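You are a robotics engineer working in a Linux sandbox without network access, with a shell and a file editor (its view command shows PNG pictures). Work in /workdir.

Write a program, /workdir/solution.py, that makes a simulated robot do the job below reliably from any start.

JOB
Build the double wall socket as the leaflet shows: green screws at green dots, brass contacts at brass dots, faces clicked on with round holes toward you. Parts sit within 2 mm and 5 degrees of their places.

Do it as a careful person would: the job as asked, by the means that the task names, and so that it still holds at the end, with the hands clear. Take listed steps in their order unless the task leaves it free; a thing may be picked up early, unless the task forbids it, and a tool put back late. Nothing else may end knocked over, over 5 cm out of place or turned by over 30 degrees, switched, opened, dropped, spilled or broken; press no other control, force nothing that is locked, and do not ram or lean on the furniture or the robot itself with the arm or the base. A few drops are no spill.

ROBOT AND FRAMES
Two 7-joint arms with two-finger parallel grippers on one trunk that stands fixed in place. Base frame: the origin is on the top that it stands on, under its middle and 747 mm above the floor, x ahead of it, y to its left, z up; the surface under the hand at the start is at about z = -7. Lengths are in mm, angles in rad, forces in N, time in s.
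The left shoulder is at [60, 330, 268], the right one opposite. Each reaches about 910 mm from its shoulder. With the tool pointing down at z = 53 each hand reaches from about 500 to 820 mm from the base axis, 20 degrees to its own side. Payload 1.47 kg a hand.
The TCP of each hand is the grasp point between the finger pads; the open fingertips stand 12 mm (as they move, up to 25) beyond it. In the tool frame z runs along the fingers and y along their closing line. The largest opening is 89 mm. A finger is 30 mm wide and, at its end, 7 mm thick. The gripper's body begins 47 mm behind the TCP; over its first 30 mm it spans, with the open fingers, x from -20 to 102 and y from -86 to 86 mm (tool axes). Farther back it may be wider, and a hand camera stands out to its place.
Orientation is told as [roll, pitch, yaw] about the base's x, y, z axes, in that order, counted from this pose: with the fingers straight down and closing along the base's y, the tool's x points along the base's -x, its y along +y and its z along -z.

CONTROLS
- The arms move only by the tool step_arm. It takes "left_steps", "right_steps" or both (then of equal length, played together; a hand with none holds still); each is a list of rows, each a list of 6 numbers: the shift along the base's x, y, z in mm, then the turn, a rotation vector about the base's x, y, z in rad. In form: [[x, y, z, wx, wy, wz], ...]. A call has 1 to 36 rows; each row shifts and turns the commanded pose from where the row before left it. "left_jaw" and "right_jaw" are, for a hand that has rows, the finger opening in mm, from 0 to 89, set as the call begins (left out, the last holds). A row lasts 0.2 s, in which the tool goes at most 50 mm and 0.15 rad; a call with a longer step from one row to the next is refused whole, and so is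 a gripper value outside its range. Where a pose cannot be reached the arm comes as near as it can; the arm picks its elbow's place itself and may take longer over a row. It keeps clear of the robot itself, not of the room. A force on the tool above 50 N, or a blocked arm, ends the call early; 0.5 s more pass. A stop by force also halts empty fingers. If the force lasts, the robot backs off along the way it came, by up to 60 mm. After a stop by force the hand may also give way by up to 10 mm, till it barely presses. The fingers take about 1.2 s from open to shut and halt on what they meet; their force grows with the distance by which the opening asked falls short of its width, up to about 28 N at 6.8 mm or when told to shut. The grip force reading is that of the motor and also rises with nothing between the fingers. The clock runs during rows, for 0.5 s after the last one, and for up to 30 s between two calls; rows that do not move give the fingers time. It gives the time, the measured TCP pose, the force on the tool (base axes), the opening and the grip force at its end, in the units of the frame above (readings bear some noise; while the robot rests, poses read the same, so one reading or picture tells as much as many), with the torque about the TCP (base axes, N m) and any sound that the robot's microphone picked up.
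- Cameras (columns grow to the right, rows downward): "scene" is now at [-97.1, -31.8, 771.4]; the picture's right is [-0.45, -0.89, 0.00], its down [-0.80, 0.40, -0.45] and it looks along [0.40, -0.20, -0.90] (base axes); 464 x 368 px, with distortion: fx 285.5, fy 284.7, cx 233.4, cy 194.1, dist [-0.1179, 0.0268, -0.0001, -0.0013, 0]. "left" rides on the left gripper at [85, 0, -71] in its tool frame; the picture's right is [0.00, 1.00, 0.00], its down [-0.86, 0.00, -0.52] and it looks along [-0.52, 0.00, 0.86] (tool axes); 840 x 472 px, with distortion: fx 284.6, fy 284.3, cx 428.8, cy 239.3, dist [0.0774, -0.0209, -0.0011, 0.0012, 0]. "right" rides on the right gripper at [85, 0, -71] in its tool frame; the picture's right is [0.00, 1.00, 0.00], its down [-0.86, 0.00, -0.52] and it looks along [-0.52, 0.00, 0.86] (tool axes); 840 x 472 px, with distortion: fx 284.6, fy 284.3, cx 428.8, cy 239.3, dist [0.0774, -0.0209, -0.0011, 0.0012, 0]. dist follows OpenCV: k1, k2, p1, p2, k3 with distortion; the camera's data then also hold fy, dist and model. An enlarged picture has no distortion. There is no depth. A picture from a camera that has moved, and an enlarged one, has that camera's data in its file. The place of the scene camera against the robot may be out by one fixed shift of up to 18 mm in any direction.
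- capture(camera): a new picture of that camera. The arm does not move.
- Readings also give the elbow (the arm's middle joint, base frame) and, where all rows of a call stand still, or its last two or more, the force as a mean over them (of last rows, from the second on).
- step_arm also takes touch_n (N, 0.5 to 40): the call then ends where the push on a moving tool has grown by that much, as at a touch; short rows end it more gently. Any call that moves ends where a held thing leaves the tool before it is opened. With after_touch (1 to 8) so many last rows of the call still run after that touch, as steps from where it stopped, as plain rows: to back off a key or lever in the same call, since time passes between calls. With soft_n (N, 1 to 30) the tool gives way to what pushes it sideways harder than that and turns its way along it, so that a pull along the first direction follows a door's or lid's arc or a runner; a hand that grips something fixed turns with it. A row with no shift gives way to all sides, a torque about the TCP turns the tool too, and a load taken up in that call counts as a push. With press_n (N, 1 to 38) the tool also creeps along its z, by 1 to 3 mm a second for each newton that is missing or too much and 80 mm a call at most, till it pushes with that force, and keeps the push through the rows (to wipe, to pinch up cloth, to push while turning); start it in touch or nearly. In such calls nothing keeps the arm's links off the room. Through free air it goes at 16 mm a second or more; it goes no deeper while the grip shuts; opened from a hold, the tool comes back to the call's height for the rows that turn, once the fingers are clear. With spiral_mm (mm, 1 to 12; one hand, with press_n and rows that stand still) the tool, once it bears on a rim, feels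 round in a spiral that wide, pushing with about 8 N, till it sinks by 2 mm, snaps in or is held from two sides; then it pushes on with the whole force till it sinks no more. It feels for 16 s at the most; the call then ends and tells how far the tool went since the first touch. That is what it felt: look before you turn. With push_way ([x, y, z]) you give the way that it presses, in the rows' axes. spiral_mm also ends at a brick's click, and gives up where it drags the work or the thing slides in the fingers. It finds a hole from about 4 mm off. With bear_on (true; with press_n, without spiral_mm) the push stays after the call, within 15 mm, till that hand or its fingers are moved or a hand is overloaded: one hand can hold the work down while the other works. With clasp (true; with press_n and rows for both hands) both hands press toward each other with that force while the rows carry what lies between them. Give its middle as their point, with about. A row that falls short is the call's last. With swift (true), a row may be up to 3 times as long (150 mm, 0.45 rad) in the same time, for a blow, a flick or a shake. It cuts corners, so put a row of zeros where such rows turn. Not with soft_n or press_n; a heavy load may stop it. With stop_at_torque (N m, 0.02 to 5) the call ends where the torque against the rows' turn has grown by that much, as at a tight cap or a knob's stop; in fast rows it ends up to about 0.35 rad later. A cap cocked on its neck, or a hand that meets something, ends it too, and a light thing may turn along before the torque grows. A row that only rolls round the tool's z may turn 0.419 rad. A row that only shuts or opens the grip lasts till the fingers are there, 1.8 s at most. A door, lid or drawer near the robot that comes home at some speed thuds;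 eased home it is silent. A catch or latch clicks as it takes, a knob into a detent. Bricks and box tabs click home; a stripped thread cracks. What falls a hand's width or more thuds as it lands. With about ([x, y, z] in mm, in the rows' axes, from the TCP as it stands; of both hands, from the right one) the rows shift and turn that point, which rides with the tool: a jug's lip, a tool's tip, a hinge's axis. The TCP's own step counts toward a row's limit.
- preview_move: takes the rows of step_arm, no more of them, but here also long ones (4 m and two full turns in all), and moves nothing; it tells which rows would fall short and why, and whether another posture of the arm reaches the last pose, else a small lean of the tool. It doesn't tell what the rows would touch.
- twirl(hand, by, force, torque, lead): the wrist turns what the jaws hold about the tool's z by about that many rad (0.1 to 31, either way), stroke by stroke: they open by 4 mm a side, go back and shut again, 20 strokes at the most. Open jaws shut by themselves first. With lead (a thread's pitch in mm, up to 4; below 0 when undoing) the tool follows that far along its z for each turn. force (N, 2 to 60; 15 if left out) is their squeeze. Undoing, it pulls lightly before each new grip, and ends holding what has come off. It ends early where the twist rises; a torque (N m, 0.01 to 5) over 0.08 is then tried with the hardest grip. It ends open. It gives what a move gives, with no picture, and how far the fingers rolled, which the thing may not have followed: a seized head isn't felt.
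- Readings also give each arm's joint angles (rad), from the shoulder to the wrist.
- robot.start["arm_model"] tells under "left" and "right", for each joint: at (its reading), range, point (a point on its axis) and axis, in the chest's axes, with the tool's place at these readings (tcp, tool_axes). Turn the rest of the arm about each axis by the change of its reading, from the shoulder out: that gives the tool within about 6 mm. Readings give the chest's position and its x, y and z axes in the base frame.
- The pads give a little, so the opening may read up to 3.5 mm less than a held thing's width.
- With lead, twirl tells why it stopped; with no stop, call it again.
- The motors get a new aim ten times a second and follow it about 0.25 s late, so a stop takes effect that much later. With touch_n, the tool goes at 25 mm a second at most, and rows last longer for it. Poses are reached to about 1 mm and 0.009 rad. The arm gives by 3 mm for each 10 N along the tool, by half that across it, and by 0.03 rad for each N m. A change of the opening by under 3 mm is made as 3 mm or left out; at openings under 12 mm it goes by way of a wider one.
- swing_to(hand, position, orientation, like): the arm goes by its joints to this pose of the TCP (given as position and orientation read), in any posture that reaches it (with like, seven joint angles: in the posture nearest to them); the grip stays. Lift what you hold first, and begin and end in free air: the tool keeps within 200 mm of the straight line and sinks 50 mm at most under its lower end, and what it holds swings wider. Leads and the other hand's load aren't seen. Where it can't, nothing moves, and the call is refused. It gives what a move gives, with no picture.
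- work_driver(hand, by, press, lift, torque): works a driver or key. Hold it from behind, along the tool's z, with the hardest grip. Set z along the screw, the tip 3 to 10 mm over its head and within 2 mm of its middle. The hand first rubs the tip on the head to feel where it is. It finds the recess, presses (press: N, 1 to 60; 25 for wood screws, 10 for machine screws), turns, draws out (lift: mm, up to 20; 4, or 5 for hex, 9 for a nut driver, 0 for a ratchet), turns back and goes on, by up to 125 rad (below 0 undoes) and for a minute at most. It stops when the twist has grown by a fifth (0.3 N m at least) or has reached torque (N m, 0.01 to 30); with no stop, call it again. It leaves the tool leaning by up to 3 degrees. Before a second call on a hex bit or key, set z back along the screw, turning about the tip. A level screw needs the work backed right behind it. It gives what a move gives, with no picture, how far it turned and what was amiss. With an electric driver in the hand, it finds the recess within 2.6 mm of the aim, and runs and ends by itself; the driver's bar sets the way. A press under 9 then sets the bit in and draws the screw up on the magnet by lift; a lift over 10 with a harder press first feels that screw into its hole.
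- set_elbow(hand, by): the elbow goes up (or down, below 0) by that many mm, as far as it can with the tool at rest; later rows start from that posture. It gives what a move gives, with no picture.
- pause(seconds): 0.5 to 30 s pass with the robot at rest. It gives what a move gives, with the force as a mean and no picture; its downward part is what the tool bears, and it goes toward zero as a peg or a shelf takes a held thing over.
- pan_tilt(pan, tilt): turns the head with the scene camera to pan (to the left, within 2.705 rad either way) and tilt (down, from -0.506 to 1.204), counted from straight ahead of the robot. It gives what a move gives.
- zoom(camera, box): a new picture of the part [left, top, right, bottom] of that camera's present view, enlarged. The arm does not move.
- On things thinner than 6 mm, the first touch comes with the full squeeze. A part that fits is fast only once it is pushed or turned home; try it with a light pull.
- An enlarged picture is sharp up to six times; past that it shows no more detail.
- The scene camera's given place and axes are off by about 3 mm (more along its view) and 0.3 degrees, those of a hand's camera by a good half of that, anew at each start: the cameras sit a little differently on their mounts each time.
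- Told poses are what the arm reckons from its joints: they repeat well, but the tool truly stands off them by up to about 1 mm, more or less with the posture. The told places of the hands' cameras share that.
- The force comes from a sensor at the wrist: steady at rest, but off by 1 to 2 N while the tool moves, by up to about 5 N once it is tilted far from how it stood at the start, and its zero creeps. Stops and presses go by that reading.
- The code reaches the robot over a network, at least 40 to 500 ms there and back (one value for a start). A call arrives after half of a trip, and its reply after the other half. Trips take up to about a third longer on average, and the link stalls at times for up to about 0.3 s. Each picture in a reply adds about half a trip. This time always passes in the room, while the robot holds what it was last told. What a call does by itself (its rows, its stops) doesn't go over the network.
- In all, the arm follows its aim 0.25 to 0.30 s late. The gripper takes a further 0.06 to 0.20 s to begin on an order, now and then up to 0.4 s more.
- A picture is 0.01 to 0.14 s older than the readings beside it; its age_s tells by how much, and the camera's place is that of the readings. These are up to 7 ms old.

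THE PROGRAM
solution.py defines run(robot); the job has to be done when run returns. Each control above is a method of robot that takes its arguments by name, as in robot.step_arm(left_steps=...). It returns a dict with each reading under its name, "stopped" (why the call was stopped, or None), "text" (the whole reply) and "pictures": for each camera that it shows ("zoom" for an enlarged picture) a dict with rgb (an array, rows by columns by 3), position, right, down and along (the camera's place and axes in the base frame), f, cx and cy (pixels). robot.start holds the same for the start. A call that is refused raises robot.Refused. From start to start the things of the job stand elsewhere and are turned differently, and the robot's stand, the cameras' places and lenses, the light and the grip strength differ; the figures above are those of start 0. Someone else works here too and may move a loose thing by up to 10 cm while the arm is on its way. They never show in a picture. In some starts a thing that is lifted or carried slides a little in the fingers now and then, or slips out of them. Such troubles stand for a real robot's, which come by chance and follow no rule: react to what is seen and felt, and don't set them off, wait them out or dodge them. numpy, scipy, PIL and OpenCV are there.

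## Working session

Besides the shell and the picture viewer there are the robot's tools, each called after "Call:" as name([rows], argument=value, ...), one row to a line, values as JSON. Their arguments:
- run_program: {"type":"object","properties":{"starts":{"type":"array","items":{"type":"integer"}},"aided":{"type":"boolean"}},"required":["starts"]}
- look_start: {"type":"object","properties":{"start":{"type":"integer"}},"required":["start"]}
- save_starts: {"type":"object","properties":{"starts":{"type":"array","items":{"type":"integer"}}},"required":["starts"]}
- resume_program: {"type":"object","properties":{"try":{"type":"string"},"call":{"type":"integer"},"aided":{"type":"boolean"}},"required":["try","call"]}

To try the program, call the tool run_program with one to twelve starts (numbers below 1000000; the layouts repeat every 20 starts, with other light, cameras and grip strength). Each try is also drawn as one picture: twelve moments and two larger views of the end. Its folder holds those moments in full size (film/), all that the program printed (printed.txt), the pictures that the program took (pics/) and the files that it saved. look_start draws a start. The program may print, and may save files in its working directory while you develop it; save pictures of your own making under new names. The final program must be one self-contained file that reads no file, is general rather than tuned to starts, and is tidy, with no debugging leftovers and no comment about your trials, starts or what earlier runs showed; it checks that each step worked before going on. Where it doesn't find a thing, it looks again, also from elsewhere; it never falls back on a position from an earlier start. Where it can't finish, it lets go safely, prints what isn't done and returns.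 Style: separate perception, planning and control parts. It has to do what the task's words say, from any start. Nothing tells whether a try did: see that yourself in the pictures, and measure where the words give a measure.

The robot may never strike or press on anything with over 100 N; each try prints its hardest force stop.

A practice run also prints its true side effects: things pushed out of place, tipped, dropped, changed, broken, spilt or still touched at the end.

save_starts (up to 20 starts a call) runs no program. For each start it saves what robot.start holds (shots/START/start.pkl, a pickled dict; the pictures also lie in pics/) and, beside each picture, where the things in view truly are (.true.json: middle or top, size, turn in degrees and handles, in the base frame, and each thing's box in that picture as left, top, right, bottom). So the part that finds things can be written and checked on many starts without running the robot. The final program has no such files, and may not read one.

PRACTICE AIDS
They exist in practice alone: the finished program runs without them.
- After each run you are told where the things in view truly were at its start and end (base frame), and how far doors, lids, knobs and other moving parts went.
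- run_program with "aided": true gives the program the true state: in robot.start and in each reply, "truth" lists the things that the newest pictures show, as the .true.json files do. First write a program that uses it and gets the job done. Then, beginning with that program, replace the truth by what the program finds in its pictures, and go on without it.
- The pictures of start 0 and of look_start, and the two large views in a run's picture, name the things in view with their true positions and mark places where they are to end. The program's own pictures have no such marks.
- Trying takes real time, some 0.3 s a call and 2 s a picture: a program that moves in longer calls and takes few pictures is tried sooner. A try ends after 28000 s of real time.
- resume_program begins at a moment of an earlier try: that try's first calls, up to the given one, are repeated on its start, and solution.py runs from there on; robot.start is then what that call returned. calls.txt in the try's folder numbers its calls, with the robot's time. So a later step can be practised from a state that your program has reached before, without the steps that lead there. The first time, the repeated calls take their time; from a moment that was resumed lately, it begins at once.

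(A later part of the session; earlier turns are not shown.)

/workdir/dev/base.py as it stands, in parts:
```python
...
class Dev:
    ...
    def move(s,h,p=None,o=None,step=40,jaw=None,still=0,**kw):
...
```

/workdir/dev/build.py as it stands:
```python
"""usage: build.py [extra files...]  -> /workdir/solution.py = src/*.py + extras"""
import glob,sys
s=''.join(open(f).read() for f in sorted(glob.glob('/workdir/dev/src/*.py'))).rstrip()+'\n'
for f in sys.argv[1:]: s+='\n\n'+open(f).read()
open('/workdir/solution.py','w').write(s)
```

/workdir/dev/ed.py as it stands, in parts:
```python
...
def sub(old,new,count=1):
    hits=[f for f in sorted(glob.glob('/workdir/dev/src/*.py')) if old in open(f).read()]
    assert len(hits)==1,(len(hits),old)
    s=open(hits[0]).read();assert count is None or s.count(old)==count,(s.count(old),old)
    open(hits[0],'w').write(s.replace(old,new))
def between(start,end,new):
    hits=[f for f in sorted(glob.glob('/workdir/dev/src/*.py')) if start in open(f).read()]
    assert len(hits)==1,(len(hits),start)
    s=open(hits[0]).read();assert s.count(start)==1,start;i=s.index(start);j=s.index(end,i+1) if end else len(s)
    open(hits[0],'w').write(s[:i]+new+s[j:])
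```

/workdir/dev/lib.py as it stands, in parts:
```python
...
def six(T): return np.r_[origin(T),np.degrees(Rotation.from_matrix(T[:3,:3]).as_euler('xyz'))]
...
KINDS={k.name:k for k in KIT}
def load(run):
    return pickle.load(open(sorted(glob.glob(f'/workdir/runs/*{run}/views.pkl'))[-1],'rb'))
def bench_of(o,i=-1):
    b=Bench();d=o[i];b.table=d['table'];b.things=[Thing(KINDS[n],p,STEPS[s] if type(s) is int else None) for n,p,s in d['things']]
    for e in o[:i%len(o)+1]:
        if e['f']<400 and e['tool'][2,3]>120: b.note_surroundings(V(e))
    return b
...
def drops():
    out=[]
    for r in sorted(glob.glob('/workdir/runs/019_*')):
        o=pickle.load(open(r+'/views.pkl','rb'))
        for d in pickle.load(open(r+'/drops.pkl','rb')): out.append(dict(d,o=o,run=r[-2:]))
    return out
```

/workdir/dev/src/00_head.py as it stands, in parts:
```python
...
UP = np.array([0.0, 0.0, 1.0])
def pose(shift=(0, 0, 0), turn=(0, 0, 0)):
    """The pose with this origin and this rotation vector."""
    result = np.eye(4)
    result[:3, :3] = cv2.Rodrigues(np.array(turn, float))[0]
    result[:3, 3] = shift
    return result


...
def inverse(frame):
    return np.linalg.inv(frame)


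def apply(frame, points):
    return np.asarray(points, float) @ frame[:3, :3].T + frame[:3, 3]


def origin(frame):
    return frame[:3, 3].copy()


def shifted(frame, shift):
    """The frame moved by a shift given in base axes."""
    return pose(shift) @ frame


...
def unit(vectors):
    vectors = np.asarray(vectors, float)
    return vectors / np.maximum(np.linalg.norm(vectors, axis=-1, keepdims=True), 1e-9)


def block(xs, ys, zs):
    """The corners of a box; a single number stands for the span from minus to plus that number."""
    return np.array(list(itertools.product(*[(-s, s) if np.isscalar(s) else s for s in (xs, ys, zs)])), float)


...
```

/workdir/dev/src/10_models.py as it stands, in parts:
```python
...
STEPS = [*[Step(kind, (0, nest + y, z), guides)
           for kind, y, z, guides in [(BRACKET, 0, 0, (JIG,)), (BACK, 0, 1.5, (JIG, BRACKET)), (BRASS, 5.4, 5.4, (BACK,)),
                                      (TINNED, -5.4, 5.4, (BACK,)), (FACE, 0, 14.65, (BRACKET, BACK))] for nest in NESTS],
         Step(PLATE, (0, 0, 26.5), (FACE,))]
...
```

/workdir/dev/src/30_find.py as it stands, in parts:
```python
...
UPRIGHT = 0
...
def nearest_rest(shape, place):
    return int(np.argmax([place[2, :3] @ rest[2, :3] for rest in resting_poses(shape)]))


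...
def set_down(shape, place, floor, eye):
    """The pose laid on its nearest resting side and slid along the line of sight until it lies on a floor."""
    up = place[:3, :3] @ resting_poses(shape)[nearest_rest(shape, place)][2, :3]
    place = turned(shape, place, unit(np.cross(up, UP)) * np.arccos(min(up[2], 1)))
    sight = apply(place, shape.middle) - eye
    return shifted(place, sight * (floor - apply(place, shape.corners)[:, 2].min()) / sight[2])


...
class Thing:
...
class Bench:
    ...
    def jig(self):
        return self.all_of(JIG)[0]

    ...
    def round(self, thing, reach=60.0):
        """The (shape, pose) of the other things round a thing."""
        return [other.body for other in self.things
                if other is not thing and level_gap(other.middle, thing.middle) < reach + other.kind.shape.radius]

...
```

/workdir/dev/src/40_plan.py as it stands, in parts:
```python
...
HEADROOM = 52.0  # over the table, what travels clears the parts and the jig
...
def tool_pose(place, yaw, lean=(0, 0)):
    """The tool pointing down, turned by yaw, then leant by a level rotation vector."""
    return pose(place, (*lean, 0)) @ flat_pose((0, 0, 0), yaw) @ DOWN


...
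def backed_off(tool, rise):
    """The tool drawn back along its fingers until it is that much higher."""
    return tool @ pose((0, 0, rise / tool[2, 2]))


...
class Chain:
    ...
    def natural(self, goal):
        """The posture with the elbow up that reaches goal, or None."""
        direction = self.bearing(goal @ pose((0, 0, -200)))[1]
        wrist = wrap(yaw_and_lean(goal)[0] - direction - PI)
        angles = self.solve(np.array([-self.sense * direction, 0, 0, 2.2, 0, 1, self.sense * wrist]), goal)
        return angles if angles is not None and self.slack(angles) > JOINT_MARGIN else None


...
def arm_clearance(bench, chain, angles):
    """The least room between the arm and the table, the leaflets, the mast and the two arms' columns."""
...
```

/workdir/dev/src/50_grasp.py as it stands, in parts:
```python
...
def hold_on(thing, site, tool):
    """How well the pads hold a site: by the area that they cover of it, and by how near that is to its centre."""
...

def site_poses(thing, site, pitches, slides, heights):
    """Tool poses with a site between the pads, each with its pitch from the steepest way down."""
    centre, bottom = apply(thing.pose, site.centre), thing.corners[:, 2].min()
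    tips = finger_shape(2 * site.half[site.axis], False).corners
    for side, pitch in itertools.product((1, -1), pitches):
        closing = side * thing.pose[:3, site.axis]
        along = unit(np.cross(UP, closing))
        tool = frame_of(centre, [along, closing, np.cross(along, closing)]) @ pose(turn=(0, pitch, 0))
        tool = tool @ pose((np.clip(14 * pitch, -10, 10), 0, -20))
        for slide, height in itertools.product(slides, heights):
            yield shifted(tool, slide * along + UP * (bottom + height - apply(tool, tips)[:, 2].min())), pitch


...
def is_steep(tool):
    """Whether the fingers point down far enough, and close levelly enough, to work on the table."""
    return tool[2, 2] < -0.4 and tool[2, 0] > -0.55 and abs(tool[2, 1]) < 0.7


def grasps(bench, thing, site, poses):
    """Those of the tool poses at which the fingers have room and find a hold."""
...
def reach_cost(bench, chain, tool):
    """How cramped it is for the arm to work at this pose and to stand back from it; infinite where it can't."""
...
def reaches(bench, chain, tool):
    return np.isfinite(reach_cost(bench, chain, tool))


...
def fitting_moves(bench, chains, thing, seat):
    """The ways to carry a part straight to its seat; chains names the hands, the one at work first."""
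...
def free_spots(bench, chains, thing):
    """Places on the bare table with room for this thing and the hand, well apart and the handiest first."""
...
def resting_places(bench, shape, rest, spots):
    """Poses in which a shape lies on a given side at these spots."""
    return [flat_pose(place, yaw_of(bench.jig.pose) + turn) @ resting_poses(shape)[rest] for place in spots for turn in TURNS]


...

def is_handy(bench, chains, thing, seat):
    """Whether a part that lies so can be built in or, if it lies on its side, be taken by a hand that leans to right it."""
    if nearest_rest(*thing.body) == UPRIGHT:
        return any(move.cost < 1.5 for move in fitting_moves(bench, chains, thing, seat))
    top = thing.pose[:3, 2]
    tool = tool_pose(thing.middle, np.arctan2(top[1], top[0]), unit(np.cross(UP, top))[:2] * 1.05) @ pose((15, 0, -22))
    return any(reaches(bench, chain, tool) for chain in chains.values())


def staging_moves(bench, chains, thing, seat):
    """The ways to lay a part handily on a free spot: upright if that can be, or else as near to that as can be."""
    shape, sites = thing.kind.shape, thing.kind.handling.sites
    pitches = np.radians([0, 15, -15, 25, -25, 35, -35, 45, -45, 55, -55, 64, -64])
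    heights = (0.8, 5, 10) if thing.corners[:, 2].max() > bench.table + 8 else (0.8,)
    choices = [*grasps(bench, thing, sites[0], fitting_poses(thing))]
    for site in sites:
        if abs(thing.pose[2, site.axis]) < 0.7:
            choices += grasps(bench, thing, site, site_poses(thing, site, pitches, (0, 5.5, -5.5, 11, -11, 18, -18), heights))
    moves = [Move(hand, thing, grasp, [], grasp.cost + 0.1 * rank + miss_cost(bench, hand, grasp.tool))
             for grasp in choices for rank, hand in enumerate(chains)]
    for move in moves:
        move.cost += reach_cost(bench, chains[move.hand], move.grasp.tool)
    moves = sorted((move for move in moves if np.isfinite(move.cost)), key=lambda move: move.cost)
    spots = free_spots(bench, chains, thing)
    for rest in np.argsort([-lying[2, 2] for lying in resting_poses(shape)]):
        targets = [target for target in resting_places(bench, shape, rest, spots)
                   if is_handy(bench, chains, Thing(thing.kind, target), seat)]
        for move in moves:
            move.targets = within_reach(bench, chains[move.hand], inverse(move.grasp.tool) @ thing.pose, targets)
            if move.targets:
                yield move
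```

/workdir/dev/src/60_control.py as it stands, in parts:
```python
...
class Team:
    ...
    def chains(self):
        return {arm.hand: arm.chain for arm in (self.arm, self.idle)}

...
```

```bash
cd /workdir/dev; cat x_log.py x_drop.py plan_t.py lg.sh; cat src/20_fit.py
```

```text
# ---- development logging (not part of the final program)
import pickle,time,traceback,sys
np.set_printoptions(precision=2,suppress=True,linewidth=200)
_T={};_L=None;_S={'t':0,'n':0,'v':0,'depth':0,'truth':[]};_views=[]
def _six(T): return np.r_[origin(T),np.degrees(Rotation.from_matrix(T[:3,:3]).as_euler('xyz'))].round(2).tolist()
def _log(*a):
    print(f"{_S['n']:4d} {_S['t']:6.1f} v{_S['v']-1:<3d}"+' '*_S['depth'],*a,file=_L,flush=True)
def _fmt(x):
    if isinstance(x,np.ndarray): return str(_six(x) if x.shape==(4,4) else x.round(1) if x.size<8 else x.shape)
    if isinstance(x,Thing): return f'{x.kind.name}@{_six(x.pose)}'
    if isinstance(x,Kind): return x.name
    if isinstance(x,Step): return f'{x.kind.name}{x.seat}'
    if isinstance(x,Move): return f'{x.hand} {_fmt(x.thing)} tool{_six(x.grasp.tool@DOWN)} w{x.grasp.width} o{x.grasp.opening} c{x.cost:.2f} ->{_six(x.targets[0])}'
    if isinstance(x,Fit): return f'fit{_six(x.pose)} s{x.support:.2f} n{x.count}'
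    if isinstance(x,(View,list,tuple)): return '.'
    return str(x)
def _wrap(cls,name,after=None):
    f=getattr(cls,name)
    def g(self,*a,**k):
        _log(f'>{name}',*map(_fmt,a));_S['depth']+=1
        try: r=f(self,*a,**k)
        except Setback as e: _log(f'!{name}',e);raise
        finally: _S['depth']-=1
        if r is not None or after: _log(f'<{name}',_fmt(r),after(self,*a) if after else '')
        return r
    setattr(cls,name,g)
for _n in('install','stage','secure'): _wrap(Builder,_n)
for _n in('take','lay_down','insert','let_go','press_on','free_hand'): _wrap(Handler,_n)
_rel=lambda b,t:_six(inverse(b.jig.pose@pose(t.step.seat if t.step else (0,0,0)))@t.pose)
_wrap(Scout,'misfit',lambda s,t,st:f'{t.kind.name} rel {_six(inverse(s.bench.jig.pose@pose(st.seat))@t.pose)}')
for _n in('search_near','look_round','recover'): _wrap(Scout,_n)
_wrap(Scout,'identify',lambda s,t,*a:_fmt(t))
_wrap(Scout,'confirm',lambda s,t:_fmt(t)+f' table {s.bench.table:.1f}')
_wrap(Scout,'survey',lambda s,*a:f'table {s.bench.table:.1f} missing {[k.name for k in s.bench.missing()]} leaflets {[_six(p)[:2] for p in s.bench.leaflets]}\n'+'\n'.join('        '+_fmt(t) for t in s.bench.things))
_wrap(Scout,'measure_work',lambda s,*a:f'jig {_six(s.bench.jig.pose)} '+' '.join(f'{t.kind.name[:4]}{_rel(s.bench,t)[:2]}' for t in sorted(s.bench.built_in(),key=lambda t:STEPS.index(t.step))))
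_wrap(Scout,'measure_grip')
_st=lambda s,*a:f'tool {_six(s.tool@DOWN)} off {origin(s.tool)-origin(s.aim)} F {s.force} o {s.opening}'
for _n in('feel','settle','swing'): _wrap(Arm,_n,_st)
for _n in('travel',): _wrap(Arm,_n)
_wrap(Arm,'calibrate',lambda s:_six(s.correction))
_fit0=fit_pose
def fit_pose(view,shape,guess,*a,**k):
    r=_fit0(view,shape,guess,*a,**k)
    _log('  fit',next((q.name for q in KIT if q.shape is shape),'fingers'),_fmt(r),'d',np.round(_six(inverse(guess.pose)@r.pose),1));return r
_lr0=looks_right
def looks_right(view,kind,fit,bodies,known):
    r=_lr0(view,kind,fit,bodies,known)
    if fit.support>.3: _log('  looks',kind.name,r,known,f's{fit.support:.2f} n{fit.count}',' '.join(f'{t}:{tone_share(view,t,kind.shape,fit.pose,bodies):.2f}' for t in(kind.tone,kind.proof,'table')),f'mark {mark_evidence(view,kind,fit.pose):.2f}')
    return r
_v0=Arm.view
def _view(self,box=None):
    v=_v0(self,box);_S['v']+=1
    _views.append(dict(hand=self.hand,jpg=cv2.imencode('.jpg',v.rgb.astype(np.uint8),[1,96,cv2.IMWRITE_JPEG_SAMPLING_FACTOR,cv2.IMWRITE_JPEG_SAMPLING_FACTOR_444])[1],camera=v.camera,f=v.focal,c=v.centre,tool=self.tool,opening=self.opening,truth=_S['truth'],table=self.bench.table,leaflets=list(self.bench.leaflets),things=[(t.kind.name,t.pose,STEPS.index(t.step) if t.step else None) for t in self.bench.things]))
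    return v
Arm.view=_view
class _Spy:
    def __init__(s,r): s._r=r;s.start=r.start;s.Refused=r.Refused
    def __getattr__(s,n):
        def f(**k):
            _S['n']+=1;t0=time.time()
            try: r=getattr(s._r,n)(**k)
            except s.Refused as e: _log('REFUSED',n,e);raise
            _T[n]=_T.get(n,0)+time.time()-t0
            _S['t']=r.get('time_s',_S['t']);_S['truth']=r.get('truth',[])
            if r.get('stopped') and 'as was asked' not in r['stopped']: _log('STOP',r['stopped'])
            if r.get('heard'): _log('HEARD',r['heard'])
            if n=='preview_move' and 'short' in r['text']: _log('PREVIEW',r['text'][:300])
            if n=='step_arm' and sys._getframe(2).f_code.co_name=='press':
                h='left' if 'left_steps' in k else 'right';_log('   p',r[h+'_position'],r[h+'_ft_force'])
            return r
        return f
_run0=run
Builder.TRIES=10
def run(robot):
    global _L
    _L=open('log.txt','w');t=time.time();c=time.process_time()
    try: _run0(_Spy(robot))
    except Exception: traceback.print_exc(file=_L);print(traceback.format_exc()[-500:])
    print(f"calls {_S['n']} views {_S['v']} real {time.time()-t:.0f} cpu {time.process_time()-c:.0f}")
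    _log(_T)
    pickle.dump(_views,open('views.pkl','wb'))
# data harness: drops every part somewhere on its way and takes pictures of it
def _drop(robot):
    b=Builder(robot);b.team.rise();b.scout.survey();bench=b.bench
    rng=np.random.default_rng(int(abs(robot.start['left_position'][0]*10+robot.start['pictures']['scene']['position'][0]*100)))
    try: b.clear_plate()
    except Setback: b.handler.free_hand()
    data=[];done=[]
    for step in [STEPS[i] for i in (4,0,6,2,8,1,5,7,10)]:
        try:
            seat=bench.jig.pose@pose(step.seat)
            moves=[m for t in bench.loose(step.kind) for m in fitting_moves(bench,b.team.chains,t,seat)]
            if not moves: continue
            m=min(moves,key=lambda m:m.cost);b.handler.take(m);arm=b.team.arm
            tool=seat@inverse(b.handler.grip);tool=raised(tool,bench.table+HEADROOM-apply(seat,step.kind.shape.corners)[:,2].min())
            P=line(arm.aim,tool,3,.03);k=int(len(P)*rng.uniform(.1,1));g=P[k]@pose(turn=(rng.normal()*.12,rng.normal()*.2,0))
            if not arm.travel(g,apply(b.handler.grip,step.kind.shape.corners)): pass
            arm.step([shifted(arm.aim,unit(origin(tool)-origin(P[0]))*12)],**{arm.hand+'_jaw':float(arm.opening+14)})
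        except Setback as e: print(e)
        arm=b.team.arm
        if not b.handler.held: b.handler.withdraw();continue
        th=b.handler.held;th.pose=arm.tool@b.handler.grip;b.handler.held=None;bench.things.remove(th);point=th.middle
        arm.wait();b.handler.withdraw();arm.open_wide()
        above=np.r_[point[:2],bench.table+170];idx=[]
        for yaw in yaw_and_lean(arm.aim)[0]+np.array([0,2.1]):
            goals=(tool_pose(above,yaw+turn)@pose((back,0,0)) for back in (0,90) for turn in TURNS[:3])
            if any(reaches(bench,arm.chain,goal) and arm.travel(goal) for goal in goals):
                idx.append(len(_views));arm.view()
                arm.close_up(np.r_[point[:2],bench.table+10][None],75)
                tr=min(_S['truth'],key=lambda t:level_gap(t['centre'],point)+1000*(step.kind.name.split()[-1] not in t['name'] or 'zinc' in t['name'])+500*any(level_gap(t['centre'],q)<4 for q in done+[x.middle for x in bench.things]))
                mid=np.array(tr['centre'],float)
                arm.close_up(mid[None],step.kind.shape.radius+8)
        if idx: data.append(dict(kind=step.kind.name,point=point,idx=idx,held=th.pose,truth=tr));done.append(mid)
        pickle.dump(data,open('drops.pkl','wb'))
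_run0=_drop
from lib import *
import multiprocessing as mp
cv2.setNumThreads(1)
D=drops();R=[x for x in pickle.load(open('hunt2.pkl','rb')) if x[3] and x[1]==0]
def job(x):
    d=D[x[0]];i=d['idx'][0];b=bench_of(d['o'],i);kind=KINDS[d['kind']];t=Thing(kind,x[-1]);b.things.append(t)
    eye=origin(d['o'][i]['camera'])
    if kind in CONTACTS:
        if d['truth']['foot_top_z'][0]<b.table+3 and d['truth']['tilt'] in(0,90): t.pose=set_down(kind.shape,t.pose,b.table,eye)
        else: b.ground(t,eye)
    seat=b.jig.pose@pose(next(s for s in STEPS if s.kind is kind).seat);t0=time.time();out=f"{x[0]} {kind.name[:5]} t{np.degrees(tilt_of(t.pose)):.0f} h{t.corners[:,2].min()-b.table:.0f} dz{t.middle[2]-d['truth']['centre'][2]:.0f}:"
    for _ in range(4):
        if any(fitting_moves(b,CH,t,seat)): return out+f' fit {time.time()-t0:.0f}s'
        m=next(staging_moves(b,CH,t,seat),None)
        if m is None: return out+' NONE'
        e=m.targets[0]@inverse(t.pose)@m.grasp.tool
        out+=f" w{m.grasp.width:.0f} p{np.degrees(np.arcsin(m.grasp.tool[2,0])):.0f}>{np.degrees(np.arcsin(e[2,0])):.0f} t{np.degrees(tilt_of(m.targets[0])):.0f};";t.pose=m.targets[0]
    return out+' LOOP'
sel=[int(a) for a in sys.argv[1:]]
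O=mp.Pool().map(job,[x for x in R if not sel or x[0] in sel],1)
print(' | '.join(o for o in O if ': fit' not in o));print([o.split()[0] for o in O if ': fit' in o])
#!/bin/bash
# usage: lg.sh run pattern before after [n-th match]
grep -v "  fit \|looks \|swing\|settle\|>feel\|>measure\|>let_go\|<travel True\|>confirm\|>identify\|>misfit" /workdir/runs/*$1/log.txt | grep -m${5:-1} -B$3 -A$4 "$2" | cut -c1-${W:-210}

# ======================================================================================================================
# Perception
# ======================================================================================================================

class View:
    """An undistorted picture with the pose of its camera and the (shape, pose) bodies that screen part of it."""

    def __init__(self, picture, camera, screens=()):
        self.rgb = np.asarray(picture["rgb"], np.float32)
        self.camera, self.screens = camera, screens
        self.focal = picture["f"]
        self.centre = np.array([picture["cx"], picture["cy"]])

    def project(self, points):
        local = apply(inverse(self.camera), points)
        return self.focal * local[..., :2] / np.maximum(local[..., 2:], 1.0) + self.centre

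    def contains(self, pixels, margin=3):
        return ((pixels >= margin) & (pixels < np.array(self.rgb.shape[1::-1]) - 1 - margin)).all(-1)

    def on_level(self, pixels, height):
        """Where the rays through these pixels meet a level plane."""
        pixels = np.asarray(pixels, float)
        rays = np.insert((pixels - self.centre) / self.focal, 2, 1.0, axis=-1) @ self.camera[:3, :3].T
        return origin(self.camera) + rays * (height - self.camera[2, 3]) / np.minimum(rays[..., 2:], -1e-3)

    def sees(self, points, bodies=()):
        """For each point, whether it is in the picture and behind neither the screens nor these further bodies."""
        seen = self.contains(self.project(points))
        for shape, place in [*self.screens, *bodies]:
            if seen.any():
                local = inverse(place)
                seen[seen] = ~shape.hides(apply(local, origin(self.camera)), apply(local, points[seen]))
        return seen

    def tone(self, name, points):
        """For a table (rows, columns) of points, how much each looks like a colour class; zero outside the picture."""
        pixels = self.project(points)
        return look_up(self.tones[name], pixels) * self.contains(pixels, 0)

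    @cached_property
    def tones(self):
        return tones(self)

    @cached_property
    def smooth(self):
        return cv2.GaussianBlur(self.rgb, (0, 0), 0.8)

    @cached_property
    def slopes(self):
        return [cv2.Sobel(self.smooth, -1, *order, scale=1 / 8) for order in ((1, 0), (0, 1))]

    @cached_property
    def grain(self):
        return float(np.median(np.linalg.norm(self.slopes[0][::3, ::3], axis=-1))) + 0.1


def camera_pose(picture):
    return frame_of(picture["position"], [picture["right"], picture["down"], picture["along"]])


def zoom_box(lens, points):
    """A box of the raw picture, in its proportions, round points given in the camera's frame."""
    size = np.array(lens["rgb"].shape[1::-1])
    rays = np.clip(points[:, :2] / np.maximum(points[:, 2:], 1.0), -1.5, 1.5)
    square = np.minimum((rays ** 2).sum(1, keepdims=True), 2.5)
    pixels = lens["f"] * rays * (1 + lens["dist"][0] * square + lens["dist"][1] * square ** 2) + [lens["cx"], lens["cy"]]
    half = size / 2 * np.clip(((np.ptp(pixels, axis=0) + 24) / size).max(), 1 / 6, 1)
    centre = np.clip((pixels.min(0) + pixels.max(0)) / 2, half, size - half)
    return [int(round(value)) for value in (*(centre - half), *(centre + half))]


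def look_up(image, pixels):
    return cv2.remap(image, pixels.astype(np.float32), None, cv2.INTER_LINEAR, borderMode=cv2.BORDER_REPLICATE)


class EdgeScan:
    """The picture edges that lie across a shape's visible lines, and how the lines move with the shape's pose."""

    def __init__(self, view, shape, place, screens, reach, most):
        local, tangents = shape.edges
        points = apply(place, local)
        along = view.project(points + 0.01 * tangents @ place[:3, :3].T) - view.project(points)
        self.scale = view.focal / max(apply(inverse(view.camera) @ place, shape.middle)[2], 30.0)
        chosen = np.flatnonzero(np.linalg.norm(along, axis=1) > 0.003 * self.scale)
        chosen = chosen[view.sees(points[chosen], [*screens, (shape, place)])]
        self.chosen = chosen = np.sort(np.random.default_rng(0).permutation(chosen)[:most])
        if not len(chosen):
            return
        self.pixels = view.project(points[chosen])
        along = unit(along[chosen])
        self.normals = along[:, ::-1] * [1, -1]
        nudges = np.diag([1e-2] * 3 + [1e-4] * 3)
        self.jacobian = np.stack([((view.project(apply(place @ pose(d[:3], d[3:]), local[chosen])) - self.pixels)
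                                   * self.normals).sum(1) / d.sum() for d in nudges], axis=1)
        self.reach = int(np.clip(reach * self.scale, 6, 120))
        self.find_peaks(view, along)

    def find_peaks(self, view, along):
        """Tables (line point, offset) of the nearest edge's place and its distinctness from 0 to 1."""
        offsets = np.arange(-self.reach, self.reach + 1)
        grid = self.pixels[:, None] + offsets[:, None] * self.normals[:, None]
        dx, dy = [np.mean([look_up(slope, grid + side * along[:, None]) for side in (-1.5, 0, 1.5)], axis=0)
                  for slope in view.slopes]
        across, lengthwise = [np.linalg.norm(dx * way[:, :1, None] + dy * way[:, 1:, None], axis=-1)
                              for way in (self.normals, along)]
        before, after = np.roll(across, 1, 1), np.roll(across, -1, 1)
        clear = np.maximum(across - 1.2 * lengthwise - 1.3 * view.grain, 0)
        weight = clear / (clear + view.grain + 0.012 * look_up(view.smooth, grid).mean(-1))
        peak = (across > before) & (across >= after) & (weight > 0.2)
        peak[:, [0, -1]] = False
        place = offsets + np.where(peak, 0.5 * (after - before) / np.maximum(2 * across - before - after, 1e-6), 1e3)
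        index = np.arange(len(offsets))
        lower = np.maximum.accumulate(np.where(peak, index, -10000), axis=1)
        upper = np.minimum.accumulate(np.where(peak, index, 10000)[:, ::-1], axis=1)[:, ::-1]
        nearest = np.where(index - lower < upper - index, lower, upper).clip(0, index[-1])
        self.peak_place = np.take_along_axis(place, nearest, 1).astype(np.float32)
        self.peak_weight = np.take_along_axis(weight * peak, nearest, 1).astype(np.float32)

    def match(self, twists, width):
        """For each trial twist: where the line points ought to lie, and how much each one counts."""
        moved = (twists @ self.jacobian.T).astype(np.float32)
        cell = np.arange(len(self.chosen)), (moved + self.reach + 0.5).astype(int).clip(0, 2 * self.reach)
        aim = self.peak_place[cell]
        miss = (aim - moved) / max(width * self.scale, 0.9)
        return aim, self.peak_weight[cell] * np.exp(-0.5 * np.minimum(miss * miss, 50))


@dataclass
class Guess:
    pose: np.ndarray
    spread: tuple  # the expected error along and about the axes
    depth: float = 0.0  # a further error along the line of sight
    axes: np.ndarray = field(default_factory=pose)


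@dataclass
class Fit:
    pose: np.ndarray
    support: float  # the share of the visible lines that the picture confirms
    count: int  # the number of visible line points


def fit_pose(view, shape, guess, screens=(), trials=240):
    """Lays a shape's lines on the edges in a picture; screens are (shape, pose) bodies that may stand in the way.

    Many trial poses are drawn to the nearest edges and the best supported one is kept.
    """
    sight = np.r_[unit(origin(guess.pose) - origin(view.camera)), 0, 0, 0]
    errors = np.vstack([np.diag(guess.spread) @ np.kron(np.eye(2), guess.axes[:3, :3].T), guess.depth * sight])
    errors = errors @ np.kron(np.eye(2), guess.pose[:3, :3])
    size = np.linalg.norm([*np.multiply(guess.spread, np.repeat([1, shape.radius / 2], 3)), guess.depth / 6])
    stiffness = 6.0 * np.linalg.inv(errors.T @ errors)
    random = np.random.default_rng(1)
    fit = Fit(guess.pose, 0.0, 0)
    for share, number, most in ((1.0, trials, 260), (0.3, trials // 3, 320), (0.0, 1, 900)):
        scan = EdgeScan(view, shape, fit.pose, screens, 2.2 * size * share + 1, most)
        if len(scan.chosen) < 12:
            return Fit(fit.pose, 0.0, 0)
        products = (scan.jacobian[:, :, None] * scan.jacobian[:, None]).reshape(-1, 36)
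        home = twist_of(inverse(fit.pose) @ guess.pose)
        twists = random.normal(size=(number, 7)) @ errors * share
        twists[0] = 0
        for width in np.geomspace(np.clip(0.25 * size * share, 0.25, 1.2), 0.13, 8):
            aim, weight = scan.match(twists, width)
            normal = (weight @ products).reshape(-1, 6, 6) + stiffness
            twists = np.linalg.solve(normal, ((weight * aim) @ scan.jacobian + stiffness @ home)[..., None])[..., 0]
        supports = scan.match(twists, 0.2)[1].mean(1)
        best = np.argmax(supports - 0.0005 * ((twists - home) @ stiffness * (twists - home)).sum(1))
        fit = Fit(fit.pose @ pose(twists[best, :3], twists[best, 3:]), float(supports[best]), len(scan.chosen))
    return fit


def fit_either(view, shape, likely, unlikely, screens=()):
    """The fit from the likely guess, unless the picture clearly speaks for the other one."""
    first, second = [fit_pose(view, shape, guess, screens) for guess in (likely, unlikely)]
    return second if second.support > first.support + 0.07 else first
```

```bash
cd /workdir/dev; export OMP_NUM_THREADS=1 OPENBLAS_NUM_THREADS=1; python3 build.py x_log.py; cat lib.py; python3 plan_t.py 21 47 64 77
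```

```text
import glob,pickle,sys,time
for _f in sorted(glob.glob('/workdir/dev/src/*.py')): exec(compile(open(_f).read(),_f,'exec'))
np.set_printoptions(precision=2,suppress=True,linewidth=170)
def overlay(view,items,screens=(),zoom=1,crop=None,gain=1):
    im=np.clip(view.rgb[...,::-1]*gain,0,255).astype(np.uint8);off=np.zeros(2)
    if crop:
        uv=view.project(apply(items[0][1],items[0][0].corners));c=(uv.min(0)+uv.max(0))/2;zoom=min(np.array(crop)/(np.ptp(uv,axis=0)+20));off=np.array(crop)/2-c*zoom
    im=cv2.warpAffine(im,np.c_[np.eye(2)*zoom,off],crop or (int(im.shape[1]*zoom),int(im.shape[0]*zoom)),flags=cv2.INTER_CUBIC)
    for (sh,T),col in zip(items,itertools.cycle([(0,0,255),(0,255,0),(255,0,255),(0,255,255)])):
        P=apply(T,sh.edges[0]);P=P[view.sees(P,[*screens,*items])]
        for p in view.project(P)*zoom+off: cv2.circle(im,(int(p[0]*16),int(p[1]*16)),12,col,-1,cv2.LINE_AA,4)
    return im
def grid(ims,cols,out):
    ims=list(ims)
    while len(ims)%cols: ims.append(ims[0]*0)
    cv2.imwrite('/workdir/view/'+out,np.vstack([np.hstack(ims[i:i+cols]) for i in range(0,len(ims),cols)]))
def six(T): return np.r_[origin(T),np.degrees(Rotation.from_matrix(T[:3,:3]).as_euler('xyz'))]
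def V(d):
    return View(dict(rgb=cv2.imdecode(d['jpg'],1),f=d['f'],cx=d['c'][0],cy=d['c'][1]),d['camera'],[(finger_shape(d['opening']),d['tool'])])
def bgr(v,size=None):
    im=v.rgb[...,::-1].astype(np.uint8);return cv2.resize(im,size,interpolation=cv2.INTER_AREA) if size else im.copy()
KINDS={k.name:k for k in KIT}
def load(run):
    return pickle.load(open(sorted(glob.glob(f'/workdir/runs/*{run}/views.pkl'))[-1],'rb'))
def bench_of(o,i=-1):
    b=Bench();d=o[i];b.table=d['table'];b.things=[Thing(KINDS[n],p,STEPS[s] if type(s) is int else None) for n,p,s in d['things']]
    for e in o[:i%len(o)+1]:
        if e['f']<400 and e['tool'][2,3]>120: b.note_surroundings(V(e))
    return b
_st=pickle.load(open('/workdir/shots/0/start.pkl','rb'));CH={h:Chain(_st,h) for h in('left','right')}
def show(o,i,size=(840,475),things=None,gain=1):
    d=o[i];v=V(d);th=things if things is not None else [(KINDS[n].shape,p) for n,p,s in o[min(i+1,len(o)-1)]['things']]
    im=cv2.resize(overlay(v,th,gain=gain),size,interpolation=cv2.INTER_AREA);cv2.putText(im,str(i),(5,20),0,.7,(0,255,255),2);return im
def drops():
    out=[]
    for r in sorted(glob.glob('/workdir/runs/019_*')):
        o=pickle.load(open(r+'/views.pkl','rb'))
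        for d in pickle.load(open(r+'/drops.pkl','rb')): out.append(dict(d,o=o,run=r[-2:]))
    return out
21 tinne t90 h-0 dz-2: w48 p-0>-0 t90; w48 p-0>-0 t90; w48 p-0>-0 t90; w48 p-0>-0 t90; LOOP | 47 tinne t109 h2 dz-2: w48 p0>-19 t90; w18 p0>0 t90; w18 p0>0 t90; w18 p0>0 t90; LOOP | 64 tinne t89 h12 dz0: w18 p0>3 t90; w48 p-0>-0 t90; w48 p-0>-0 t90; w48 p-0>-0 t90; LOOP | 77 tinne t100 h-0 dz-1: w18 p0>-5 t90; w48 p64>-26 t0; fit 2s
[]
```

```bash
cd /workdir/dev; export OMP_NUM_THREADS=1 OPENBLAS_NUM_THREADS=1; cat > t1.py <<'E'
from lib import *
D=drops();R={x[0]:x for x in pickle.load(open('hunt2.pkl','rb')) if x[3] and x[1]==0}
for k in (21,47,64):
    x=R[k];d=D[k];i=d['idx'][0];b=bench_of(d['o'],i);kind=KINDS[d['kind']];t=Thing(kind,x[-1]);b.things.append(t)
    eye=origin(d['o'][i]['camera']);t.pose=set_down(kind.shape,t.pose,b.table,eye)
    seat=b.jig.pose@pose(next(s for s in STEPS if s.kind is kind).seat)
    spots=free_spots(b,CH,t);print(k,d['run'],six(t.pose),six(seat),np.array(spots)[:,:2].tolist())
    for T in resting_places(b,kind.shape,0,spots)[:8]:
        print([(m.hand,round(m.cost,2),round(m.grasp.cost,2)) for m in fitting_moves(b,CH,Thing(kind,T),seat)])
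E
python3 t1.py
```

```text
21 42 [ 282.16 -143.28   -3.82  -90.      0.     -9.82] [305.95 -17.55  11.58   0.09   0.54 -11.23] [[290.0, 100.0], [220.0, 110.0], [360.0, 80.0], [290.0, 170.0], [360.0, 180.0], [150.0, -140.0]]
[('left', np.float64(-1.28), np.float64(-1.73)), ('right', np.float64(-0.68), np.float64(-1.73)), ('left', np.float64(-1.28), np.float64(-1.73)), ('right', np.float64(-0.68), np.float64(-1.73))]
[('left', np.float64(-1.29), np.float64(-1.73)), ('right', np.float64(-0.7), np.float64(-1.73)), ('left', np.float64(-1.29), np.float64(-1.73)), ('right', np.float64(-0.7), np.float64(-1.73))]
[('left', np.float64(-1.26), np.float64(-1.73)), ('right', np.float64(-0.67), np.float64(-1.73)), ('left', np.float64(-1.26), np.float64(-1.73)), ('right', np.float64(-0.67), np.float64(-1.73))]
[('left', np.float64(-1.62), np.float64(-1.73)), ('right', np.float64(-1.03), np.float64(-1.73)), ('left', np.float64(-1.73), np.float64(-1.73)), ('right', np.float64(-1.13), np.float64(-1.73))]
[('left', np.float64(-1.73), np.float64(-1.73)), ('right', np.float64(-1.13), np.float64(-1.73)), ('left', np.float64(-1.62), np.float64(-1.73)), ('right', np.float64(-1.03), np.float64(-1.73))]
[('left', np.float64(-1.26), np.float64(-1.73)), ('right', np.float64(-0.67), np.float64(-1.73)), ('left', np.float64(-1.26), np.float64(-1.73)), ('right', np.float64(-0.67), np.float64(-1.73))]
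[('left', np.float64(-1.29), np.float64(-1.73)), ('right', np.float64(-0.7), np.float64(-1.73)), ('left', np.float64(-1.29), np.float64(-1.73)), ('right', np.float64(-0.7), np.float64(-1.73))]
[('left', np.float64(-1.28), np.float64(-1.73)), ('right', np.float64(-0.68), np.float64(-1.73)), ('left', np.float64(-1.28), np.float64(-1.73)), ('right', np.float64(-0.68), np.float64(-1.73))]
47 47 [ 289.3  -190.1    -6.59   90.      0.     63.73] [319.09 -12.42   8.42  -0.98  -1.04  -8.32] [[310.0, 100.0], [170.0, -140.0], [370.0, 140.0], [260.0, 150.0], [320.0, 190.0], [180.0, 140.0]]
[('left', np.float64(-1.38), np.float64(-1.73)), ('right', np.float64(-0.78), np.float64(-1.73)), ('left', np.float64(-1.38), np.float64(-1.73)), ('right', np.float64(-0.78), np.float64(-1.73))]
[('left', np.float64(-1.36), np.float64(-1.73)), ('right', np.float64(-0.77), np.float64(-1.73)), ('left', np.float64(-1.36), np.float64(-1.73)), ('right', np.float64(-0.77), np.float64(-1.73))]
[('left', np.float64(-1.42), np.float64(-1.73)), ('right', np.float64(-0.82), np.float64(-1.73)), ('left', np.float64(-1.42), np.float64(-1.73)), ('right', np.float64(-0.82), np.float64(-1.73))]
[('left', np.float64(-1.7), np.float64(-1.73)), ('right', np.float64(-1.1), np.float64(-1.73)), ('left', np.float64(-1.73), np.float64(-1.73)), ('right', np.float64(-1.13), np.float64(-1.73))]
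[('left', np.float64(-1.73), np.float64(-1.73)), ('right', np.float64(-1.13), np.float64(-1.73)), ('left', np.float64(-1.7), np.float64(-1.73)), ('right', np.float64(-1.1), np.float64(-1.73))]
[('left', np.float64(-1.42), np.float64(-1.73)), ('right', np.float64(-0.82), np.float64(-1.73)), ('left', np.float64(-1.42), np.float64(-1.73)), ('right', np.float64(-0.82), np.float64(-1.73))]
[('left', np.float64(-1.36), np.float64(-1.73)), ('right', np.float64(-0.77), np.float64(-1.73)), ('left', np.float64(-1.36), np.float64(-1.73)), ('right', np.float64(-0.77), np.float64(-1.73))]
[('left', np.float64(-1.38), np.float64(-1.73)), ('right', np.float64(-0.78), np.float64(-1.73)), ('left', np.float64(-1.38), np.float64(-1.73)), ('right', np.float64(-0.78), np.float64(-1.73))]
64 54 [ 244.45 -228.36   -2.93  -90.      0.     50.31] [305.78 -58.24  12.53   0.26   0.35  -9.9 ] [[280.0, 60.0], [350.0, 50.0], [160.0, -140.0], [330.0, 120.0], [210.0, 70.0], [270.0, -430.0]]
[('left', np.float64(-1.27), np.float64(-1.73)), ('right', np.float64(-0.68), np.float64(-1.73)), ('left', np.float64(-1.27), np.float64(-1.73)), ('right', np.float64(-0.68), np.float64(-1.73))]
[('left', np.float64(-1.28), np.float64(-1.73)), ('right', np.float64(-0.68), np.float64(-1.73)), ('left', np.float64(-1.28), np.float64(-1.73)), ('right', np.float64(-0.68), np.float64(-1.73))]
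[('right', np.float64(-0.67), np.float64(-1.73)), ('left', np.float64(-1.26), np.float64(-1.73)), ('right', np.float64(-0.67), np.float64(-1.73))]
[('left', np.float64(-1.62), np.float64(-1.73)), ('right', np.float64(-1.03), np.float64(-1.73)), ('left', np.float64(-1.73), np.float64(-1.73)), ('right', np.float64(-1.13), np.float64(-1.73))]
[('left', np.float64(-1.73), np.float64(-1.73)), ('right', np.float64(-1.13), np.float64(-1.73)), ('left', np.float64(-1.62), np.float64(-1.73)), ('right', np.float64(-1.03), np.float64(-1.73))]
[('left', np.float64(-1.26), np.float64(-1.73)), ('right', np.float64(-0.67), np.float64(-1.73)), ('right', np.float64(-0.67), np.float64(-1.73))]
[('left', np.float64(-1.28), np.float64(-1.73)), ('right', np.float64(-0.68), np.float64(-1.73)), ('left', np.float64(-1.28), np.float64(-1.73)), ('right', np.float64(-0.68), np.float64(-1.73))]
[('left', np.float64(-1.27), np.float64(-1.73)), ('right', np.float64(-0.68), np.float64(-1.73)), ('left', np.float64(-1.27), np.float64(-1.73)), ('right', np.float64(-0.68), np.float64(-1.73))]
```

```bash
cd /workdir/dev; export OMP_NUM_THREADS=1 OPENBLAS_NUM_THREADS=1; cat > t1.py <<'E'
from lib import *
D=drops();R={x[0]:x for x in pickle.load(open('hunt2.pkl','rb')) if x[3] and x[1]==0}
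for k in (21,47,77):
    x=R[k];d=D[k];i=d['idx'][0];b=bench_of(d['o'],i);kind=KINDS[d['kind']];t=Thing(kind,x[-1]);b.things.append(t)
    eye=origin(d['o'][i]['camera']);t.pose=set_down(kind.shape,t.pose,b.table,eye)
    seat=b.jig.pose@pose(next(s for s in STEPS if s.kind is kind).seat)
    m=next(staging_moves(b,CH,t,seat),None);t.pose=m.targets[0];print(k,six(t.pose),b.table)
    site=kind.handling.sites[1]
    for tool,pitch in site_poses(t,site,np.radians([64,-64]),(0,5.5,-5.5),(0.8,)):
        g=list(grasps(b,t,site,[(tool,pitch)]))
        tg=resting_places(b,kind.shape,0,free_spots(b,CH,t));e=tg[0]@inverse(t.pose)@tool
        print(round(pitch,1),'hold %.2f'%hold_on(t,site,tool),is_steep(tool),len(g),[round(reach_cost(b,c,tool),2) for c in CH.values()],'end',is_steep(e),round(apply(e,block(14,10,[24]))[:,2].min()-b.table,1),e[2,:3].round(2))
E
python3 t1.py
```

```text
21 [288.31  91.47  -3.82 -90.     0.   -11.23] -5.8495937354257945
1.1 hold 0.18 True 1 [inf, inf] end False 10.6 [0.44 0.   0.9 ]
1.1 hold 0.16 True 1 [inf, inf] end False 16.1 [0.44 0.   0.9 ]
1.1 hold 0.14 True 1 [inf, inf] end False 5.1 [0.44 0.   0.9 ]
-1.1 hold 0.18 False 0 [inf, inf] end True -5.4 [ 0.44  0.   -0.9 ]
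-1.1 hold 0.14 False 0 [inf, inf] end True 0.1 [ 0.44  0.   -0.9 ]
-1.1 hold 0.16 False 0 [inf, inf] end True -10.9 [ 0.44  0.   -0.9 ]
1.1 hold 0.18 True 1 [inf, inf] end True -5.4 [-0.44  0.   -0.9 ]
1.1 hold 0.16 True 1 [inf, inf] end True -10.9 [-0.44  0.   -0.9 ]
1.1 hold 0.14 True 1 [inf, inf] end True 0.1 [-0.44  0.   -0.9 ]
-1.1 hold 0.18 False 0 [inf, inf] end False 10.6 [-0.44  0.    0.9 ]
-1.1 hold 0.14 False 0 [inf, inf] end False 5.1 [-0.44  0.    0.9 ]
-1.1 hold 0.16 False 0 [inf, inf] end False 16.1 [-0.44  0.    0.9 ]Traceback (most recent call last):
  File "/workdir/dev/t1.py", line 7, in <module>
    m=next(staging_moves(b,CH,t,seat),None);t.pose=m.targets[0];print(k,six(t.pose),b.table)
                                                   ^^^^^^^^^
AttributeError: 'NoneType' object has no attribute 'targets'
```

```bash
cd /workdir/dev; export OMP_NUM_THREADS=1 OPENBLAS_NUM_THREADS=1; cat > t1.py <<'E'
from lib import *
D=drops();R={x[0]:x for x in pickle.load(open('hunt2.pkl','rb')) if x[3] and x[1]==0}
for k in (21,):
    x=R[k];d=D[k];i=d['idx'][0];b=bench_of(d['o'],i);kind=KINDS[d['kind']];t=Thing(kind,x[-1]);b.things.append(t)
    eye=origin(d['o'][i]['camera']);t.pose=set_down(kind.shape,t.pose,b.table,eye)
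    seat=b.jig.pose@pose(next(s for s in STEPS if s.kind is kind).seat)
    m=next(staging_moves(b,CH,t,seat),None);t.pose=m.targets[0];print(k,six(t.pose),b.table)
    site=kind.handling.sites[1]
    top=t.pose[:3,2]
    tl=tool_pose(t.middle, np.arctan2(top[1], top[0]), unit(np.cross(UP, top))[:2] * 1.05) @ pose((15, 0, -22))
    for tool in [tl,*[q for q,_ in site_poses(t,site,np.radians([64]),(-5.5,),(0.8,))]]:
        print(tool.round(2)[:3].tolist(),top)
        for c in CH.values():
            for p in (tool,backed_off(tool,HEADROOM)):
                a=c.natural(p);print('   ',a, None if a is None else arm_clearance(b,c,a))
E
python3 t1.py
```

```text
21 [288.31  91.47  -3.82 -90.     0.   -11.23] -5.8495937354257945
[[-0.1, -0.98, -0.17, 292.26], [-0.49, 0.19, -0.85, 111.4], [0.87, -0.0, -0.5, 20.14]] [0.19 0.98 0.  ]
    [ 0.28  0.28 -0.11  2.72  1.47  1.09 -2.98] 6.840628135567094
    [-0.09  0.09 -0.1   2.71  1.04  1.21 -2.81] 58.837555385952484
    None None
    None None
[[0.09, 0.98, 0.18, 286.29], [0.43, -0.19, 0.88, 81.32], [0.9, 0.0, -0.44, 18.1]] [0.19 0.98 0.  ]
    [ 1.2   0.71 -0.    1.93 -0.51  1.54  2.88] -19.206043243408203
    [ 1.32  0.84 -0.02  1.5  -0.42  1.85  2.8 ] 29.381301879882812
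    [ 1.2   0.4  -0.28  2.6   2.63  1.03 -2.95] -18.81684112548828
    [ 1.27 -0.02 -0.6   2.93  2.35  0.94 -2.97] 29.143463134765625
[[-0.09, -0.98, -0.18, 293.73], [-0.43, 0.19, -0.88, 118.78], [0.9, 0.0, -0.44, 18.1]] [0.19 0.98 0.  ]
    None None
    [-0.22  0.18 -0.08  2.65  0.98  1.29 -2.86] 53.13217038907641
    None None
    None None
```

```bash
cd /workdir/dev; export OMP_NUM_THREADS=1 OPENBLAS_NUM_THREADS=1; cat ed.py; python3 - <<'E'
from ed import *
between('def is_handy(','def staging_moves(','''def is_handy(bench, chains, thing, seat):
    """Whether a part that lies so can be built in or, if it lies on its side, be taken by a hand that leans to right it."""
    if nearest_rest(*thing.body) == UPRIGHT:
        return any(move.cost < 1.5 for move in fitting_moves(bench, chains, thing, seat))
    top = thing.pose[:3, 2]
    lean = unit(np.cross(UP, top))[:2] * PITCHES.max()
    tool = tool_pose(thing.middle, np.arctan2(top[1], top[0]), lean) @ pose((10, 0, -32))
    return any(all(reaches(bench, chain, shifted(tool, error)) for error in block(15, 15, [0])) for chain in chains.values())


''')
sub('''    pitches = np.radians([0, 15, -15, 25, -25, 35, -35, 45, -45, 55, -55, 64, -64])
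''','')
sub('site_poses(thing, site, pitches, (0, 5.5, -5.5, 11, -11, 18, -18), heights))','site_poses(thing, site, heights))')
sub('def site_poses(thing, site, pitches, slides, heights):','def site_poses(thing, site, heights):')
sub('itertools.product((1, -1), pitches):','itertools.product((1, -1), PITCHES):')
sub('itertools.product(slides, heights):','itertools.product(SLIDES, heights):')
sub('''
@dataclass
class Grasp:''','''

PITCHES = np.radians([0, 15, -15, 25, -25, 35, -35, 45, -45, 55, -55, 64, -64])  # of the fingers about their closing line
SLIDES = (0, 5.5, -5.5, 11, -11, 18, -18)  # of the fingers along a site


@dataclass
class Grasp:''')
E
python3 plan_t.py 21 47 64 77; python3 -c "
from lib import *
print(CH['left'].low,CH['left'].high)"
```

```text
import glob
def sub(old,new,count=1):
    hits=[f for f in sorted(glob.glob('/workdir/dev/src/*.py')) if old in open(f).read()]
    assert len(hits)==1,(len(hits),old)
    s=open(hits[0]).read();assert count is None or s.count(old)==count,(s.count(old),old)
    open(hits[0],'w').write(s.replace(old,new))
def between(start,end,new):
    hits=[f for f in sorted(glob.glob('/workdir/dev/src/*.py')) if start in open(f).read()]
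    assert len(hits)==1,(len(hits),start)
    s=open(hits[0]).read();assert s.count(start)==1,start;i=s.index(start);j=s.index(end,i+1) if end else len(s)
    open(hits[0],'w').write(s[:i]+new+s[j:])
21 tinne t90 h-0 dz-2: w48 p-0>-0 t90; w48 p64>-26 t0; fit 3s | 47 tinne t109 h2 dz-2: w48 p0>-19 t90; w48 p64>-26 t0; fit 3s | 64 tinne t89 h12 dz0: w18 p0>3 t90; w48 p64>-26 t0; fit 3s | 77 tinne t100 h-0 dz-1: w18 p0>-5 t90; w48 p64>-26 t0; fit 3s
[]
[-3.05 -2.02 -3.05 -0.05 -3.05 -1.66 -3.05] [3.05 2.06 3.05 3.16 3.05 3.11 3.05]
```

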